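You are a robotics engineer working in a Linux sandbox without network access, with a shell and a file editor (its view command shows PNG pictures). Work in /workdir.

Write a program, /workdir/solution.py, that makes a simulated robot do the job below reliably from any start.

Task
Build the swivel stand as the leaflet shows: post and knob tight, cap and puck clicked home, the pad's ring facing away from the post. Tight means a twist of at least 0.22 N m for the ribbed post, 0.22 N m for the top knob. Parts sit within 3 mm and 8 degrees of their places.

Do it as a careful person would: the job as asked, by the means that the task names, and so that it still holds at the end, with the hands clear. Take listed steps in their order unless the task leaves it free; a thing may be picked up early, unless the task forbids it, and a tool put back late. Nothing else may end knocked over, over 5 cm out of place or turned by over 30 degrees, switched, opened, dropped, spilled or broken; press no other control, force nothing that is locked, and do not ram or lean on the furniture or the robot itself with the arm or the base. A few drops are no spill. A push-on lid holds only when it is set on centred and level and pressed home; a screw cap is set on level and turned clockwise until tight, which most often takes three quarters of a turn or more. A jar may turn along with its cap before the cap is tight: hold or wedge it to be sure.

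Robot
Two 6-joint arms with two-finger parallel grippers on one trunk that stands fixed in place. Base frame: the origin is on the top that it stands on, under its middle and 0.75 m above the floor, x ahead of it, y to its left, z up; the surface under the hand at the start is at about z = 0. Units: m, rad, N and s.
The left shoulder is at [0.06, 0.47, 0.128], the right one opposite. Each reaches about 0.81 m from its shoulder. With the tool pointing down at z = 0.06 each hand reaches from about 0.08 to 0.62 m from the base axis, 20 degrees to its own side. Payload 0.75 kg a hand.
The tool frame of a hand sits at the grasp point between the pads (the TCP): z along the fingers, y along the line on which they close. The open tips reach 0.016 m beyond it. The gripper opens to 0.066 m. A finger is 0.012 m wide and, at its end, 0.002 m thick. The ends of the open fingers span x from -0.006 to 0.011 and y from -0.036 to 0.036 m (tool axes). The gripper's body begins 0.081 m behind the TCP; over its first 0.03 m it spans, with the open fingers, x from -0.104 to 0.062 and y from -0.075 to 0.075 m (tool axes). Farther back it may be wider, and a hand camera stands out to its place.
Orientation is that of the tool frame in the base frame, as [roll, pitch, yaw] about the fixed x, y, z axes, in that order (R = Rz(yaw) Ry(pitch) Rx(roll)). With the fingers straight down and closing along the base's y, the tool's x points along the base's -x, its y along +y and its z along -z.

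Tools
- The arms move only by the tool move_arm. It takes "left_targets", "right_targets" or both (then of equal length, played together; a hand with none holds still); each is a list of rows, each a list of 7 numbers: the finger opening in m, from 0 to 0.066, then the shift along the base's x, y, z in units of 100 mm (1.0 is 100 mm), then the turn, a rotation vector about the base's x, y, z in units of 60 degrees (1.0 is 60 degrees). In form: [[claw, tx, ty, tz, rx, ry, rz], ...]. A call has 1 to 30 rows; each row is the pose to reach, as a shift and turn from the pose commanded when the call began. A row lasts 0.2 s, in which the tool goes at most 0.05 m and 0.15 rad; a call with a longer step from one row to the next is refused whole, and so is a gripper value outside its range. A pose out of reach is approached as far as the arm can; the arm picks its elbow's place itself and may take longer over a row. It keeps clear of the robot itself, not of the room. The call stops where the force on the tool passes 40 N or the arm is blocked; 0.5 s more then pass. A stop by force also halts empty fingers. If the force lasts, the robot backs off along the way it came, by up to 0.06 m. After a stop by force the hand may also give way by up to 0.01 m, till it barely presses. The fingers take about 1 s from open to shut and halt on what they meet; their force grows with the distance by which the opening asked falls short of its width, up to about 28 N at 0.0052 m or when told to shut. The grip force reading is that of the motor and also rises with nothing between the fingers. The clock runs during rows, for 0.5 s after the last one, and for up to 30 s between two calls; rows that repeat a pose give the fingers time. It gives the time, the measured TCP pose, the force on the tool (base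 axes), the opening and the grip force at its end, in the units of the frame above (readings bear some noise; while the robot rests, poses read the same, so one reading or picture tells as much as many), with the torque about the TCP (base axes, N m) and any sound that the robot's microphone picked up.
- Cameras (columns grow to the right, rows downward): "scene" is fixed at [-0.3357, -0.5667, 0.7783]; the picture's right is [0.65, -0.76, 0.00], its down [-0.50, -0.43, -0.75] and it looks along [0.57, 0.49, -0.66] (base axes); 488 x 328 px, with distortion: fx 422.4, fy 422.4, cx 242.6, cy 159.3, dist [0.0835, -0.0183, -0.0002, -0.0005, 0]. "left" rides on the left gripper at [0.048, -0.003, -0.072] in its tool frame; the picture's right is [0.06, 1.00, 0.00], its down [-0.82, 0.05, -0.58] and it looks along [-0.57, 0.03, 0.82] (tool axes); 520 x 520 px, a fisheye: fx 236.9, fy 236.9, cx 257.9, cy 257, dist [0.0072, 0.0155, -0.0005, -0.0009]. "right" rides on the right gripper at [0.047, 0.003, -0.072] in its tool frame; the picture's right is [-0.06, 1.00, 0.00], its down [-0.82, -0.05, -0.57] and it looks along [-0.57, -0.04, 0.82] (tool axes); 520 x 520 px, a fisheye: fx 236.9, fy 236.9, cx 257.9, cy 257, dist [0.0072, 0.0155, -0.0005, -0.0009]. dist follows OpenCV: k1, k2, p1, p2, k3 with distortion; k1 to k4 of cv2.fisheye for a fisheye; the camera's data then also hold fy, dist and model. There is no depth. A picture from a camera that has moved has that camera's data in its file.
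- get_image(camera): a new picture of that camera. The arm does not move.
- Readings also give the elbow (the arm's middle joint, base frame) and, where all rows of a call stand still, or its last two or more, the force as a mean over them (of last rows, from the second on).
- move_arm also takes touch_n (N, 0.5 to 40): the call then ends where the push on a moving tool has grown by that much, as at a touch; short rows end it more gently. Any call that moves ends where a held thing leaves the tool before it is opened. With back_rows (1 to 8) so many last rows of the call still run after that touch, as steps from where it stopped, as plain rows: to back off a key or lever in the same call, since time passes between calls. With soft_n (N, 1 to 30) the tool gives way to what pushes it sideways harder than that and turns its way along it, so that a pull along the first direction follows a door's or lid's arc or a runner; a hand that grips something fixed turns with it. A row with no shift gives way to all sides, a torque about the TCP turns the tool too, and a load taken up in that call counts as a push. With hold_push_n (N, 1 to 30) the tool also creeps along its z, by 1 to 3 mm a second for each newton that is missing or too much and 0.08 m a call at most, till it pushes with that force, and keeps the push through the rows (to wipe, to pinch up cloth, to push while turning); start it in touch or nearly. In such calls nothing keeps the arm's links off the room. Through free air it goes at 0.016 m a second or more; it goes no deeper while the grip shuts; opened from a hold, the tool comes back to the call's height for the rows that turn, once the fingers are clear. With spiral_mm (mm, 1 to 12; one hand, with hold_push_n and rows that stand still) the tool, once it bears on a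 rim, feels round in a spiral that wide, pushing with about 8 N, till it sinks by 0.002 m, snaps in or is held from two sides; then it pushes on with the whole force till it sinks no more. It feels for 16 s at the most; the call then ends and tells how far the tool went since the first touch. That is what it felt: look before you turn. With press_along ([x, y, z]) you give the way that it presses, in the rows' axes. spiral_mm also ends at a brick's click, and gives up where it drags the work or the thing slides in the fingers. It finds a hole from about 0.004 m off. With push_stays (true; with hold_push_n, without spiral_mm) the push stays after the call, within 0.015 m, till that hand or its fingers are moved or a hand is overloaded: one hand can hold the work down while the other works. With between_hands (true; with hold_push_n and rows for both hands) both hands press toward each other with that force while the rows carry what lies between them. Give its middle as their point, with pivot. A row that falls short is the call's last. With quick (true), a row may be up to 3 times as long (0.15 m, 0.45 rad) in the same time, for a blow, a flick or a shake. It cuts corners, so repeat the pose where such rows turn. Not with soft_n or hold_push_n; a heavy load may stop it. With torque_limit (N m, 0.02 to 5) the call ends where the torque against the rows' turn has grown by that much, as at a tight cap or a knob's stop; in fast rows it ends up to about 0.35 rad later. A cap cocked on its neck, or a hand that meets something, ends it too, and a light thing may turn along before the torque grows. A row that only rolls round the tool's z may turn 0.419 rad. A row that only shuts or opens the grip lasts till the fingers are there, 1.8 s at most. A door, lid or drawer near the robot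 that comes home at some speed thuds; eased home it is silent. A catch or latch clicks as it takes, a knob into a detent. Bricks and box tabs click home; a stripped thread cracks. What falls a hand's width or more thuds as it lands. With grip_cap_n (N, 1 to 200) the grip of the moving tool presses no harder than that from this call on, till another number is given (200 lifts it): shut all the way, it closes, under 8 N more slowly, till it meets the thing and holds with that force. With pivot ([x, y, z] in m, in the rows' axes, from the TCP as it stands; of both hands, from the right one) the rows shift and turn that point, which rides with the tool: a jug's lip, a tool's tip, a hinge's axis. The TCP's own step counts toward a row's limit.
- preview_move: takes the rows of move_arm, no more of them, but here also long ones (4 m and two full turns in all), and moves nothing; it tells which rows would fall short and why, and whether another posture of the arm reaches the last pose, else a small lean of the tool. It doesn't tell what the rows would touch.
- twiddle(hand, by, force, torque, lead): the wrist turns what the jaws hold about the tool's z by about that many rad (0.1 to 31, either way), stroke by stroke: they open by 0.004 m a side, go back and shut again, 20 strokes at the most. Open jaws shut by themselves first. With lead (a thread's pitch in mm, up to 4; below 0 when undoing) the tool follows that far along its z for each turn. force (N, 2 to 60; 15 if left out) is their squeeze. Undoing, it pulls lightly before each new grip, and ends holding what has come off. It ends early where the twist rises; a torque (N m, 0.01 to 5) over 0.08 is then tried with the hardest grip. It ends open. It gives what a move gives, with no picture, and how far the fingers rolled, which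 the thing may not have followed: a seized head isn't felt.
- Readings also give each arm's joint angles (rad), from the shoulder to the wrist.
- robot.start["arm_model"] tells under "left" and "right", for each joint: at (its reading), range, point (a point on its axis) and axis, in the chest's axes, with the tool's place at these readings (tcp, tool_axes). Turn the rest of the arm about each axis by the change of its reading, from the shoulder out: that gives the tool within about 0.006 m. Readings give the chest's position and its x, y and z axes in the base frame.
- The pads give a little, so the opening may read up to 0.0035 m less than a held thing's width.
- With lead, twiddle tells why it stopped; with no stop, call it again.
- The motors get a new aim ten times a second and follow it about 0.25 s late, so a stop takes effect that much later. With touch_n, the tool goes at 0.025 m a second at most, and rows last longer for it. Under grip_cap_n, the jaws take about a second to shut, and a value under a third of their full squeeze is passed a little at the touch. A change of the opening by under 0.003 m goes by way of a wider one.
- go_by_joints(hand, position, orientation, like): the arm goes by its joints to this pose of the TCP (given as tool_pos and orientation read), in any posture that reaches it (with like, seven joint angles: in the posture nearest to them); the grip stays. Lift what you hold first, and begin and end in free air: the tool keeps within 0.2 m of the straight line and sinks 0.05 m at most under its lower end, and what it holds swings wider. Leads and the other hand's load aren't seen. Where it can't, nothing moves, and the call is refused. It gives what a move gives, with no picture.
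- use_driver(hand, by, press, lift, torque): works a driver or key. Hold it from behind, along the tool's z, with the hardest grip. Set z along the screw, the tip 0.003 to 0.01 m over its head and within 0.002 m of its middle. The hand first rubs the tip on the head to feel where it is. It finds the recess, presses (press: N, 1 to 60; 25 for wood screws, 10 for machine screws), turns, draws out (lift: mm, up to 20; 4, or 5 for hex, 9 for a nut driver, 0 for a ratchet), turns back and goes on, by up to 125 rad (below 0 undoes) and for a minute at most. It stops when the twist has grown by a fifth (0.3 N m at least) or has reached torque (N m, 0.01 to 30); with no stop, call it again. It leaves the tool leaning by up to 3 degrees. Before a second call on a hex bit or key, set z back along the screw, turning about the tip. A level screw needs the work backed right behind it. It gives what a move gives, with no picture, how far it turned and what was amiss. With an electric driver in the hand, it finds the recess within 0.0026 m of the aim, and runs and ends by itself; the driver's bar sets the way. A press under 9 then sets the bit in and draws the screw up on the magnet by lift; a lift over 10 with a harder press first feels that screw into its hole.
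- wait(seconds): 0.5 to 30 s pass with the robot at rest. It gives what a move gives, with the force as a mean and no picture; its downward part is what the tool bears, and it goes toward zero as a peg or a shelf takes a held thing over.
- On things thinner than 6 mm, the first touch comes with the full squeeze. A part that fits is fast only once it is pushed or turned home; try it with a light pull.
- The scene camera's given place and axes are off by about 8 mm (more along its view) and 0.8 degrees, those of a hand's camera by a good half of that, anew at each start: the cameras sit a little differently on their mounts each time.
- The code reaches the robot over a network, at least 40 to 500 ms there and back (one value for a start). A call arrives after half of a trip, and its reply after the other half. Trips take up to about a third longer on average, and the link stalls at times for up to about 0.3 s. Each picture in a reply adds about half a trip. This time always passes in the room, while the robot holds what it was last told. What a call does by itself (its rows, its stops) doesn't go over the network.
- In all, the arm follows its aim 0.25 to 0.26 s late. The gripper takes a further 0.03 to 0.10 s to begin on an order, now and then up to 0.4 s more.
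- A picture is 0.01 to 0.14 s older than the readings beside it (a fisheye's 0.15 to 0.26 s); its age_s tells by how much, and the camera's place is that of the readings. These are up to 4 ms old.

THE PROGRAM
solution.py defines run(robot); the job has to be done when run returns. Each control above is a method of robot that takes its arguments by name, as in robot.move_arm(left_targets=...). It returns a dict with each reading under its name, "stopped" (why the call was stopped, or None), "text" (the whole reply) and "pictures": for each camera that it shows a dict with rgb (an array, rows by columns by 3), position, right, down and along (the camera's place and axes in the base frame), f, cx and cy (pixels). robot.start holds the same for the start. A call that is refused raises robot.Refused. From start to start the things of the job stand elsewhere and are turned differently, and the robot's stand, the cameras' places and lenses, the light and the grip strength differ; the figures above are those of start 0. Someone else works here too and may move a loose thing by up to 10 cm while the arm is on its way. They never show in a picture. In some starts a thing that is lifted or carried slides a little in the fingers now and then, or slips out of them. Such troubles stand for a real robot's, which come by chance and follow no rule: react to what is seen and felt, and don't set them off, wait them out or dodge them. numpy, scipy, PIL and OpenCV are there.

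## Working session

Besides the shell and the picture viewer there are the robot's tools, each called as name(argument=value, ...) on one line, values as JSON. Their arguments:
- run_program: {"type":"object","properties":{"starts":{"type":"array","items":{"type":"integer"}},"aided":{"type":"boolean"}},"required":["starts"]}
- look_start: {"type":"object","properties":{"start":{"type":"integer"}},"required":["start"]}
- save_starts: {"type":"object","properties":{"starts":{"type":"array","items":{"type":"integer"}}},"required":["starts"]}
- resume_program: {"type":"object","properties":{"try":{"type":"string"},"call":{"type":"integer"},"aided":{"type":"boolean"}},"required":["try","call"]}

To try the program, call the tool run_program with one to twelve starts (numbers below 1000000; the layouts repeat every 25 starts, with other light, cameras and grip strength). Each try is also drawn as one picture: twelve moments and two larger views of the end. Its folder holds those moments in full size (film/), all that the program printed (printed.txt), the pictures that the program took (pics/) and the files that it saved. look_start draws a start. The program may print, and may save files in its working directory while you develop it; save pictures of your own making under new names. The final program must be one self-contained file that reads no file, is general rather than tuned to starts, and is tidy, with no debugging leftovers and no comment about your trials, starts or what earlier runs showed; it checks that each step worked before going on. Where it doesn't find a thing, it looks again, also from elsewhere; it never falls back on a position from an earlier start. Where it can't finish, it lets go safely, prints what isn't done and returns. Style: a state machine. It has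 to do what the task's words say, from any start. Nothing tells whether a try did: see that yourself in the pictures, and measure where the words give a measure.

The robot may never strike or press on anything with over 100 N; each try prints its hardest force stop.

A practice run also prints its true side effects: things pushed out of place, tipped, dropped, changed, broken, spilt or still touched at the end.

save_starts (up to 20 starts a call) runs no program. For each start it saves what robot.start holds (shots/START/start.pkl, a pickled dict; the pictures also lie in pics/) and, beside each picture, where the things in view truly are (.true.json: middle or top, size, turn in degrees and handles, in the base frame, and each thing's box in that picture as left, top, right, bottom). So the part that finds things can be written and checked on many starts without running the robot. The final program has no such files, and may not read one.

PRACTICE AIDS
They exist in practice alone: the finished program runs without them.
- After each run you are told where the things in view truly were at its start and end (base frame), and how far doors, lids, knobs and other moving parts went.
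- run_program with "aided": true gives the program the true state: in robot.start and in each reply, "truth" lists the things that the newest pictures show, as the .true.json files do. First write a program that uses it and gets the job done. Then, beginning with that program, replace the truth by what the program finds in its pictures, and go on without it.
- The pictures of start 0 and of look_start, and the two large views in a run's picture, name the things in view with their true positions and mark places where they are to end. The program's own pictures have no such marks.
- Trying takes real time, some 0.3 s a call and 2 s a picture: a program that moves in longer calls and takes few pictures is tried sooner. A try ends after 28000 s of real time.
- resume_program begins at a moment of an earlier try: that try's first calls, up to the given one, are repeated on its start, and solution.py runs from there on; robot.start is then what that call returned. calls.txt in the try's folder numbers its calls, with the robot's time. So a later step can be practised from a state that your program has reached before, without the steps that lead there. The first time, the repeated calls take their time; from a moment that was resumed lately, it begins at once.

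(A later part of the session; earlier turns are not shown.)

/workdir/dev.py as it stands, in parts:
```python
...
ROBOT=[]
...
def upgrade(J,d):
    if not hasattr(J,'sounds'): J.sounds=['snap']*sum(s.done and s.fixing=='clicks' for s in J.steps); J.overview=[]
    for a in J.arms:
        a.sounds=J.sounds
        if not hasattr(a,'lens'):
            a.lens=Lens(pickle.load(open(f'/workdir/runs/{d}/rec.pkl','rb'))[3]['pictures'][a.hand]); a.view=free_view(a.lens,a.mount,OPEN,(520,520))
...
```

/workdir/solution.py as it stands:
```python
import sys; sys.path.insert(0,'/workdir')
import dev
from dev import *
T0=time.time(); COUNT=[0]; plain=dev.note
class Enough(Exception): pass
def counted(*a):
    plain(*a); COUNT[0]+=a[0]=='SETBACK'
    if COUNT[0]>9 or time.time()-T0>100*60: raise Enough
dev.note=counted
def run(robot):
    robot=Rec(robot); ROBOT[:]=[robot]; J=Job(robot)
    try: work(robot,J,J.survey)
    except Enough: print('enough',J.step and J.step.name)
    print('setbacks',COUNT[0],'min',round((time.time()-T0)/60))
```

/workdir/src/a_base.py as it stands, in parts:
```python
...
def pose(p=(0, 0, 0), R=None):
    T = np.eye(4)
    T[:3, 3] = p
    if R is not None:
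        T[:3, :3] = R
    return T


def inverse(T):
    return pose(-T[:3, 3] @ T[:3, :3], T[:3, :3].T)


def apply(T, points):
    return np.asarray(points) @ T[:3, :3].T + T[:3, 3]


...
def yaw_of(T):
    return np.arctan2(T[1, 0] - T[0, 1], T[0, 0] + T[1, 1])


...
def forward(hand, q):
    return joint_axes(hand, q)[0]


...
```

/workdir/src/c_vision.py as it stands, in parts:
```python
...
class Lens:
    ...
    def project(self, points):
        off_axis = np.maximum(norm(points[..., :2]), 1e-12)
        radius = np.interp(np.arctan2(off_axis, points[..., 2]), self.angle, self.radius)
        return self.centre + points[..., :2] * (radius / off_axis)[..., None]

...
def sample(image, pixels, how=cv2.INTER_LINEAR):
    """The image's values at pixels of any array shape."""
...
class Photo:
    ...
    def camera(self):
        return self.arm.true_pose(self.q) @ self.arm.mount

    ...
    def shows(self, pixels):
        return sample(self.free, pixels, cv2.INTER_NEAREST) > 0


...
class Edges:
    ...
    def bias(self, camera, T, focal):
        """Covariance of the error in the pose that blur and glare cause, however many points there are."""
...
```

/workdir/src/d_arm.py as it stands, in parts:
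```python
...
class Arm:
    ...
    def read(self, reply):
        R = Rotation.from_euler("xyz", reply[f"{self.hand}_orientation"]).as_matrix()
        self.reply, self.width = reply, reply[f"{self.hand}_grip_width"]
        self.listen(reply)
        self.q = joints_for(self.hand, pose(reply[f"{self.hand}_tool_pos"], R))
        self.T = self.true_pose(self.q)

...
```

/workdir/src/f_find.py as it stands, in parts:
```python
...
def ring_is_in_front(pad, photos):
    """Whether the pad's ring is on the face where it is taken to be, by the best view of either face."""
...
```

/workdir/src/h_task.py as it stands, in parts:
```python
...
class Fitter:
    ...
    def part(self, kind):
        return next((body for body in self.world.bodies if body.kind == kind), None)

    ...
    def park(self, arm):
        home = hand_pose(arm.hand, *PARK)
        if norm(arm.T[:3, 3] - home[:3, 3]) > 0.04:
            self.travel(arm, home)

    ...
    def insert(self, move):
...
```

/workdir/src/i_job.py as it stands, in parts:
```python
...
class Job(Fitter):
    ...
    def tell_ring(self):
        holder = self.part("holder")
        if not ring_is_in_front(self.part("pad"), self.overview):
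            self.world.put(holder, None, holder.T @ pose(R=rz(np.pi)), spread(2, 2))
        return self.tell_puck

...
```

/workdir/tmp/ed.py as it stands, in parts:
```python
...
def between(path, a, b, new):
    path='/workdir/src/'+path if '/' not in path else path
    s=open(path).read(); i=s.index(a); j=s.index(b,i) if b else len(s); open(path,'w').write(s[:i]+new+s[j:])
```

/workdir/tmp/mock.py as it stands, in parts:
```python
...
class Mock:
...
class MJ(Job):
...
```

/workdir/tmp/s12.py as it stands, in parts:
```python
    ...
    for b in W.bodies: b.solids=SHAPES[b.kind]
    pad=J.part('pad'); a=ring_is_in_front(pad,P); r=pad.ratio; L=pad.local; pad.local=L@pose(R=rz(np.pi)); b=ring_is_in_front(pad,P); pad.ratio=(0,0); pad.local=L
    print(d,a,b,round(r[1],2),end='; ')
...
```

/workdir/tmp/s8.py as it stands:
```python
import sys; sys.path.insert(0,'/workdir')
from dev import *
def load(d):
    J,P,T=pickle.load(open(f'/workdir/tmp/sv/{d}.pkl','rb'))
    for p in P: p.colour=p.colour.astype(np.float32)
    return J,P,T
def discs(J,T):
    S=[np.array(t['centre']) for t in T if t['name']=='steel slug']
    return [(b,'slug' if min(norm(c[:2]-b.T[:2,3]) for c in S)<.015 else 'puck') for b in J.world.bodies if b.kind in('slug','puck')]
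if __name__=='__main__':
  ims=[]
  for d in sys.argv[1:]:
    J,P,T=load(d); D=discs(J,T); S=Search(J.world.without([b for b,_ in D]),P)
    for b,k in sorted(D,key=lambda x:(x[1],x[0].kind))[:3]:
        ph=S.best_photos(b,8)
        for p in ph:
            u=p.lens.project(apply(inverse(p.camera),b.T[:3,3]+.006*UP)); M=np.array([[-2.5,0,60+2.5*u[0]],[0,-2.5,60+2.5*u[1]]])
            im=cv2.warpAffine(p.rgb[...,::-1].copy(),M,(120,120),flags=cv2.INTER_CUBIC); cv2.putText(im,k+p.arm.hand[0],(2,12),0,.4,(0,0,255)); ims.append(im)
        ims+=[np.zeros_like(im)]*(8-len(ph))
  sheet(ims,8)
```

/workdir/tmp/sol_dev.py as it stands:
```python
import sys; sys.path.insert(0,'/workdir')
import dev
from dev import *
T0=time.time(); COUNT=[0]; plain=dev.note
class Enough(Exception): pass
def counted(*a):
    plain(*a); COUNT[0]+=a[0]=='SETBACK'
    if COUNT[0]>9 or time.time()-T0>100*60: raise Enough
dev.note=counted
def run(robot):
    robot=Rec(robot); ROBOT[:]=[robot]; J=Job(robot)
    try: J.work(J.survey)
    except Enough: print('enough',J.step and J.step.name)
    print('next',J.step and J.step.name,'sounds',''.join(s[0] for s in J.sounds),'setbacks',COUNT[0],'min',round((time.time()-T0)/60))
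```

```bash
cd /workdir; export OPENBLAS_NUM_THREADS=1; cat > tmp/e9.py <<'E'
import sys; sys.path.insert(0,'/workdir/tmp')
from ed import *
between('f_find.py','def ring_is_in_front','class Search:','''def ring_is_in_front(pad, photos):
    """Whether the pad's ring is on the face where it is taken to be; near and square views count most."""
    middle, circle = 76 * MM * UP, np.array([ry(a * DEG)[:, 0] for a in range(0, 360, 15)])
    spots, votes = middle + np.arange(8, 32)[:, None, None] * MM * circle, 0
    for photo in photos:
        eye = apply(inverse(pad.T), photo.camera[:3, 3]) - middle
        pixels = photo.lens.project(apply(inverse(photo.camera) @ pad.T, spots))
        levels = sample(photo.colour, pixels)[..., 0]
        ring_shows = np.median(levels.max(0)) > 1.4 * np.median(levels)
        weight = (eye[1] / (eye @ eye)) ** 2 * photo.shows(pixels).mean() ** 8
        votes += weight if ring_shows == (eye[1] < 0) else -weight
    return votes > 0


''')
E
python tmp/e9.py; python tmp/s12.py 2>&1 | head -1 | cut -c1-100
cat > build.py <<'E'
import glob,re,ast,sys
out=[]
for f in sorted(glob.glob('/workdir/src/*.py')):
    for line in open(f).read().split('\n')[:-1]:
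        if line.endswith('# DEV'): continue
        if line.endswith('  # DEDENT'): line=line[4:-len('  # DEDENT')]
        out.append(line)
s='\n'.join(out)+'\n'; tree=ast.parse(s)
open(sys.argv[1] if len(sys.argv)>1 else '/workdir/solution.py','w').write(s)
words=re.findall(r'\w+',s)
names=[n.name for n in ast.walk(tree) if isinstance(n,(ast.FunctionDef,ast.ClassDef))]+[n.id for n in ast.walk(tree) if isinstance(n,ast.Name)]+[n.attr for n in ast.walk(tree) if isinstance(n,ast.Attribute) and isinstance(n.ctx,ast.Store)]
import builtins
print('lines',len(out),'long',sum(len(l)>120 for l in out),'used once',sorted({n for n in names if words.count(n)==1 and not hasattr(builtins,n)}))
for f in ast.walk(tree):
    if isinstance(f,ast.FunctionDef):
        N=[n for n in ast.walk(f) if isinstance(n,ast.Name)]
        un={n.id for n in N if isinstance(n.ctx,ast.Store)}|{a.arg for a in f.args.args}
        un-={n.id for n in N if isinstance(n.ctx,ast.Load)}|{'_','self'}
        if un: print('unused in',f.name,un)
E
python build.py tmp/built.py; sed -i 's/r=pad.ratio;/r=(0,0);/' tmp/s12.py;  python tmp/s12.py 2>&1 | head -1 | cut -c1-900
(CHAOS=1 python tmp/mock2.py runs/022_start105 runs/022_start108 runs/022_start110 runs/022_start111 > tmp/m1.txt 2>&1 &); CHAOS=1 python tmp/mock2.py runs/022_start112 runs/022_start114 runs/022_start116 runs/022_start117 > tmp/m2.txt 2>&1; sleep 20; cat tmp/m1.txt tmp/m2.txt; cat tmp/mock.py
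```

```text
Traceback (most recent call last):
lines 2079 long 19 used once ['CREAM_SIDE', 'RED_SIDE', 'WHITE_SIDE', 'joint_margin', 'run', 'tilt_of']
numpy/lib/_nanfunctions_impl.py:1406: RuntimeWarning: All-NaN slice encountered
105 cpu 34 sim 1257 [ 0.18 -0.01] glide>:r cap>:l plate>:l <plate moved> plate>:l slug:r !the left arm stopped by chaos slug:r slug:l slug:l slug:l !the left arm stopped by chaos slug:l <plate moved> !the slug can't be brought to its place as it  plate>:r slug:l cover:l <plate moved> <plate moved> !the plate is not where it was <plate moved> !the plate is not where it was !the cover can't be brought to its place as it plate>:r <cradle moved> cover:l trim:l post>:l20 post:l <socket moved> glide:l10 collar:r glide:r !the right arm stopped by chaos knob:r <link moved> cradle:r link:r10 puck:r <plate moved> !the cradle is not where it was !the puck can't be brought to its place as it  !the left arm stopped by chaos plate>:l !the left arm stopped by chaos plate>:l puck:r !the right arm stopped by chaos puck:r !the right arm stopped by chaos puck:r cap:l10 <socket moved> socket:r20 cap:r pad:r cap:r30 ok
108 cpu 30 sim 1120 [ 0.21 -0.01] glide>:r knob>:r plate>:l slug:l slug:l <puck moved> slug:l10 !the left arm stopped by chaos slug:l10 slug:l10 cover:l trim:l !the left arm stopped by chaos trim:l post:l glide:r !the left arm stopped by chaos collar:l <plate moved> plate>:l glide:r <socket moved> knob:r !the right arm stopped by chaos knob:r cradle:r10 link:r puck:r cap:r socket:r cap:r pad:r cap:r30 !the right arm stopped by chaos <plate moved> plate>:l40 cap:r30 ok
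110 cpu 27 sim 997 [ 0.21 -0.01] collar>:r glide>:r plate>:l !the left arm stopped by chaos slug:r slug:l slug:r10 !the right arm stopped by chaos slug:l <link moved> cover:l10 trim:l post:l glide:r collar:r glide:r <plate moved> plate>:r knob:r cradle:r10 link:r puck:r cap:r socket:r cap:r pad:r cap:r30 ok
111 cpu 30 sim 1163 [0.19 0.  ] plate>:l slug:r slug:l !the left arm stopped by chaos slug:l slug:l slug:l cover:l trim:l post:l !the left arm stopped by chaos post:l !the right arm stopped by chaos post:l !the left arm stopped by chaos post:l glide:r10 collar:r glide:r knob>:r10 knob:r <plate moved> !the post is not where it was !the right arm stopped by chaos plate>:r knob:l cradle:r !the left arm stopped by chaos link:r <plate moved> !the collar is not where it was <plate moved> !the collar is not where it was !the link can't be brought to its place as it  <plate moved> plate>:l link:r puck:r10 !the right arm stopped by chaos puck:r10 <plate moved> plate>:r cap:r20 socket:r20 !the right arm stopped by chaos socket:r20 cap:r pad:r !the left arm stopped by chaos cap:r30 ok
112 cpu 25 sim 957 [ 0.21 -0.02] collar>:r plate>:r <trim moved> slug:l slug:l slug:l slug:l !the right arm stopped by chaos slug:l cover:l trim:l10 post:l <cradle moved> glide:l collar:r glide:r knob:r cradle:r20 link:r puck:r cap:r20 socket:r !the right arm stopped by chaos socket:r cap:r pad:r cap:r30 ok
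114 cpu 26 sim 1056 [0.18 0.01] glide>:l cap>:r <link moved> plate>:l slug:l !the left arm stopped by chaos slug:r !the right arm stopped by chaos slug:r slug:l slug:l !the right arm stopped by chaos slug:l slug:l cover:l <collar moved> trim:l <plate moved> plate>:l !the right arm stopped by chaos plate>:l <post moved> post:l glide:l collar:r glide:l knob:r !the left arm stopped by chaos knob:r <socket moved> cradle:r10 !the right arm stopped by chaos cradle:r10 link:r puck:r10 !the right arm stopped by chaos cap:r socket:r cap:r !the right arm stopped by chaos cap:r pad:r cap:r30 ok
116 cpu 29 sim 1099 [ 0.21 -0.01] glide>:r plate>:l !the left arm stopped by chaos plate>:l slug:l slug:l slug:l20 slug:l20 cover:l trim:l !the left arm stopped by chaos trim:l !the left arm stopped by chaos !the right arm stopped by chaos post:l !the left arm stopped by chaos glide:r collar:r glide:r knob:r cradle:r10 link:r <plate moved> !the collar is not where it was plate>:l puck:r20 cap:r10 <plate moved> !the right arm stopped by chaos plate>:l <plate moved> plate>:r cap:r10 socket:r cap:r pad:r <plate moved> plate>:l40 !the left arm stopped by chaos plate>:l40 cap:r30 ok
117 cpu 28 sim 1079 [ 0.19 -0.02] link>:l20 knob>:l plate>:l slug:l slug:l !the left arm stopped by chaos slug:l !the left arm stopped by chaos slug:l !the right arm stopped by chaos slug:l cover:l trim:r post:l glide:r10 !the left arm stopped by chaos glide:r10 collar:r <glide moved> glide:r knob:l cradle:r link:l10 puck:l30 cap:r socket:r20 <plate moved> !the link is not where it was !the socket can't be brought to its place as i plate>:l socket:r cap:r pad:r !the left arm stopped by chaos cap:r30 ok
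import sys; sys.path.insert(0,'/workdir')
import dev, json, collections
from dev import *
REF=pickle.load(open('/workdir/runs/014_start5/ck_37.pkl','rb'))
def layout(s):
    T=[]; src=[json.load(open(f))['things'] for f in glob.glob(f'/workdir/shots/{s}/pics/*.true.json')]
    if os.path.exists(f'/workdir/shots/{s}/full.json'): src=[json.load(open(f'/workdir/shots/{s}/full.json'))]
    for things in src:
        for t in things:
            if not any(u['name']==t['name'] and norm(np.array(u['centre'])-t['centre'])<.01 for u in T): T.append(t)
    return T
class Mock:
    class Refused(Exception): pass
    def __init__(s,st,chaos):
        s.r0=pickle.load(open(f'/workdir/shots/{st}/start.pkl','rb')); s.T={h:readpose(s.r0,h) for h in HANDS}; s.w={h:OPEN for h in HANDS}; s.n=0; s.clock=0; s.truth=None; s.turned=collections.Counter(); s.job=None; s.q={}; s.tq=0.1
        s.start=s.reply(); s.start['pictures']=s.r0['pictures']; s.rng=np.random.default_rng(st+100*chaos); s.chaos=chaos; s.photos=0
    def reply(s,stopped=None):
        r=dict(stopped=stopped,text='a click',clock=s.clock,heard='')
        for h in HANDS:
            a=joints_for(h,s.T[h]); s.q[h]=np.clip(s.q.get(h,a),a-SLACK,a+SLACK); T=forward(h,s.q[h])
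            r.update({h+'_tool_pos':T[:3,3],h+'_orientation':Rotation.from_matrix(T[:3,:3]).as_euler('xyz'),h+'_grip_width':s.w[h],h+'_force':[0,0,0],h+'_torque':[0,0,s.tq]})
        return r
    def go_by_joints(s,hand,position,orientation,like):
        s.n+=1; s.T[hand]=pose(position,Rotation.from_euler('xyz',orientation).as_matrix()); return s.reply()
    def move_arm(s,**kw):
        s.n+=1; (k,rows),=[x for x in kw.items() if 'targets' in x[0]]; h=k[:-8]; T0=s.T[h]; assert 0<len(rows)<=30; stop=None
        for i,w in enumerate(np.array(rows)):
            T=nudged(T0,np.r_[w[1:4]/10,w[4:]*60*DEG]); d=twist_between(s.T[h],T); roll=d[3:]@T[:3,2]
            assert norm(d[:3])<=.05 and (norm(d[3:])<=.15 or norm(d[3:])<min(.419,abs(roll)+.002)),d
            assert joint_margin(h,T)>-0.12,(h,joints_for(h,T))
            s.T[h]=T; m=s.job.move; a=joints_for(h,T); s.q[h]=np.clip(s.q[h],a-SLACK,a+SLACK)
            s.w[h]=w[0] if w[0] or not m else m.grip.width*MM
            if not w[0] and m and m.step and m.step.fixing=='screws' and norm(d[:3])<1e-4: s.turned[m.body.kind]+=roll; s.tq=.1 if s.turned[m.body.kind]<20 else .6
            if s.chaos and s.rng.uniform()<0.002: stop='stopped by chaos'; break
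        s.clock+=.2*len(rows)+.8
        return s.reply(stop)
dev.find_mount=lambda p,given,o: given
Arm.press=lambda s,f: s.play(s.timed([np.r_[(s.q+s.bias)[:5],s.aim[5]]],.3))
dev.checkpoint=lambda *a: None
class MJ(Job):
    def look(s,*arms,guesses=None):
        arm=arms[0]; R=arm.robot; R.photos+=len(arms); R.n+=len(arms)
        for b in s.world.missed():
            if R.rng.uniform()<.5: b.missed=False
        if R.chaos and R.rng.uniform()<0.03 and not s.part("plate").parent:
            roots=[b for b in s.world.bodies if not b.parent and b.kind in GRIPS]; b=s.part('plate') if R.rng.uniform()<.5 and not s.part('plate').parent else roots[R.rng.integers(len(roots))]; old=b.local
            for _ in range(20):
                b.local=shifted(old,rz(R.rng.uniform(0,7))[:,0]*R.rng.uniform(.03,.1))
                if clearance(apply(b.T,surface_points(b.solids)),s.others(b))>.01 and clearance(apply(arm.T,hand_points(arm.width)),s.world.group(b))>.005: s.log.append(f'<{b.kind} moved>'); break
                b.local=old
        return {b:0.8 for b in s.world.bodies}
    def click(s):
        s.sounds.append('snap'); return super().click()
    def check(s):
        if s.move.step.frail: s.sounds.append('pop')
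        return super().check()
    def watch(s,a,place,*r):
        ok=super().watch(a,place,*r); v=apply(a.T,a.mount[:3,3])-place
        if not ok: s.log.append('(blind)')
        elif os.environ.get('V'): s.log.append(f'({norm(v)*100:.0f},{np.arctan2(v[1],v[0])/DEG:.0f},{np.arcsin(unit(v)[2])/DEG:.0f},o{np.arccos(-unit(v)@(a.T@a.mount)[:3,2])/DEG:.0f})')
        return ok
    def old_bring(s,m):
        super().bring(m); a=m.eyes[-1]; v=apply(a.T,a.mount[:3,3])-(s.part(m.step.carrier).T@m.seat)[:3,3]-m.step.entries[-1]*MM*UP
        if len(m.eyes)<2: s.log.append('(blind)')
        elif os.environ.get('V'): s.log.append(f'({norm(v)*100:.0f},{np.arctan2(v[1],v[0])/DEG:.0f},{np.arcsin(unit(v)[2])/DEG:.0f},r{a.q[5]:.1f})')
    def take(s):
        m=s.move; s.log.append(f"{m.body.kind}{'' if m.step else '>'}:{m.arm.hand[0]}{round(tilt_of(m.tool)/DEG) or ''}"); return super().take()
def trial(st,chaos=0):
    R=Mock(st,chaos); ROBOT[:]=[R]; J=R.job=MJ(R); J.log=[]; W=J.world; T=layout(st)
    dev.note=lambda *a: J.log.append('!'+str(a[1])[:45]) if a[0]=='SETBACK' else None
    dev.print=lambda *a: J.log.append(' '.join(map(str,a)))
    for b in truth_bodies(T):
        if b.kind=='pad': h=Body('holder',SHAPES['holder'],None); W.put(h,None,standing(b.T),spread(1)); W.put(b,h,pose(7*MM*UP),spread(1))
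        else: W.put(b,None,b.T,spread(1))
    lf=[t for t in T if 'leaflet' in t['name']]; L=REF.part('leaflet').T
    if lf: L=pose(np.r_[lf[0]['centre'][:2],0],rz((lf[0]['yaw']+96)*DEG))@pose((-.601,.001,0))@L
    W.put(Body('leaflet',SHAPES['leaflet'],None),None,L,spread(1))
    for k in (collections.Counter(sum(KIT,()))-collections.Counter(b.kind for b in W.bodies)).elements():
        J.log.append('?'+k); b=Body(k,SHAPES[k],None)
        if k=='holder': W.put(b,None,REF.part('holder').T,spread(1)); W.put(Body('pad',SHAPES['pad'],None),b,pose(7*MM*UP),spread(1)); continue
        while True:
            b.local=shifted(REF.part(k).T,np.r_[R.rng.normal(0,.05,2),0])
            if clearance(apply(b.T,surface_points(b.solids)),W.bodies)>.03: break
        W.put(b,None,b.local,spread(1))
    t=time.time(); J.work(J.plan)
    print(st,f'cpu {time.time()-t:.0f} sim {R.clock:.0f} calls {R.n} ph {R.photos}',J.site[:2],' '.join(J.log),flush=True)
if __name__=='__main__':
    for st in eval(sys.argv[1]): trial(st,int((sys.argv+[0])[2]))
```

```bash
cd /workdir; export OPENBLAS_NUM_THREADS=1; python tmp/s12.py 2>/dev/null | head -1 | cut -c1-900; cat > tmp/s13.py <<'E'
import sys; sys.path.insert(0,'/workdir/tmp')
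from mock2 import *
from s8 import load,discs
for d in sys.argv[1:]:
    J,P,T=load(d); upgrade(J,d); J.__class__=MJ; st=int(d.split('start')[1]); R=Mock(st%25,0); ROBOT[:]=[R]; R.job=J; J.log=[]; J.clues=[]; J.overview=P
    for b in J.world.bodies: b.solids=SHAPES[b.kind]
    for a in J.arms: a.robot=R; R.T[a.hand]=forward(a.hand,a.q); R.q[a.hand]=a.q; a.aim=a.q.copy(); a.bias[:]=0; a.slack=SLACK.copy(); R.w[a.hand]=a.width
    J.photograph=lambda a: P[0]; J.park(J.arms[0]); J.park(J.arms[1])
    h=J.part('holder'); h.local=h.local@pose(R=rz(np.pi)); os.environ['V']='1'
    J.tell_ring()(); print(d,J.log,[(b.kind,k) for b,k in discs(J,T)],yaw_of(J.part('pad').T)/DEG)
E
python tmp/s13.py 022_start109 022_start115 021_start1 021_start6; cp tmp/sol_dev.py solution.py
```

```text
021_start0 True False 0; 021_start1 True False 0; 021_start13 True False 0; 021_start2 True False 0; 021_start3 True False 0; 021_start4 True False 0; 021_start6 True False 0; 021_start7 True False 0; 022_start105 True False 0; 022_start108 True False 0; 022_start109 True False 0; 022_start110 True False 0; 022_start111 True False 0; 022_start112 True False 0; 022_start114 True False 0; 022_start115 True False 0; 022_start116 True False 0; 022_start117 True False 0; 
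[5]    watch [ 62.22 105.96  86.04] [ 0.95  0.24  2.03  1.02  0.82 -1.77]
[8]    watch [-71.64 156.39 120.45] [ 0.77  0.31  1.75  0.14  0.94 -0.35]
[11]    watch [  35.87 -117.52   86.04] [ 1.16  0.33  1.86  0.48  0.68 -0.98]
[14]    watch [ -49.62 -138.85  103.24] [ 0.86  0.5   1.52  0.24  0.75 -0.45]
[16]    whiteness [('slug', 0.52), ('slug', 0.53), ('slug', 0.53), ('slug', 1.0), ('puck', 0.82)]
022_start109 ['(15,60,35,o20)', '(21,115,35,o10)', '(15,-73,35,o5)', '(18,-110,35,o5)'] [('slug', 'slug'), ('slug', 'slug'), ('slug', 'slug'), ('slug', 'slug'), ('puck', 'puck')] -89.74927455946974
[4]    whiteness [('slug', 0.48), ('slug', 0.98), ('slug', 0.5), ('slug', 0.51), ('puck', 0.51)]
022_start115 [] [('slug', 'slug'), ('slug', 'slug'), ('slug', 'slug'), ('slug', 'slug'), ('puck', 'puck')] -89.57295953143142
[5]    watch [109.7   55.35  86.04] [ 1.08  0.5   1.53  0.48  1.2  -1.86]
[8]    watch [-53.33 110.69  86.04] [ 1.1   0.25  1.96  0.02  0.54 -0.08]
[11]    watch [ -29.68 -144.43  103.24] [ 1.33  0.1   2.12  0.1   0.53 -0.08]
[14]    watch [ -71.68 -156.37  120.45] [ 1.1   0.23  1.87  0.08  0.91 -0.06]
[16]    whiteness [('slug', 0.5), ('slug', 0.51), ('slug', 0.56), ('slug', 0.73), ('puck', 0.87)]
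021_start1 ['(15,27,35,o5)', '(15,116,35,o5)', '(18,-102,35,o6)', '(21,-115,35,o10)'] [('slug', 'slug'), ('slug', 'slug'), ('slug', 'slug'), ('slug', 'slug'), ('puck', 'puck')] -90.0955288927131
[5]    watch [-44.65 191.46 137.66] [1.35 0.12 1.97 0.01 0.82 0.07]
[8]    watch [-171.1    17.77  120.45] [ 1.16  0.46  1.49 -0.44  0.95  1.33]
[11]    watch [ -38.77 -142.26  103.24] [1.26 0.08 2.15 0.06 0.75 0.03]
[14]    watch [ -13.73 -122.1    86.04] [ 0.76  0.62  1.34  0.41  0.88 -0.8 ]
[16]    whiteness [('slug', 0.45), ('slug', 0.55), ('slug', 0.73), ('slug', 0.66), ('puck', 0.97)]
021_start6 ['(24,103,35,o11)', '(21,174,35,o5)', '(18,-105,35,o11)', '(15,-96,35,o5)'] [('slug', 'slug'), ('slug', 'slug'), ('slug', 'slug'), ('slug', 'slug'), ('puck', 'puck')] -89.61335311347378
```

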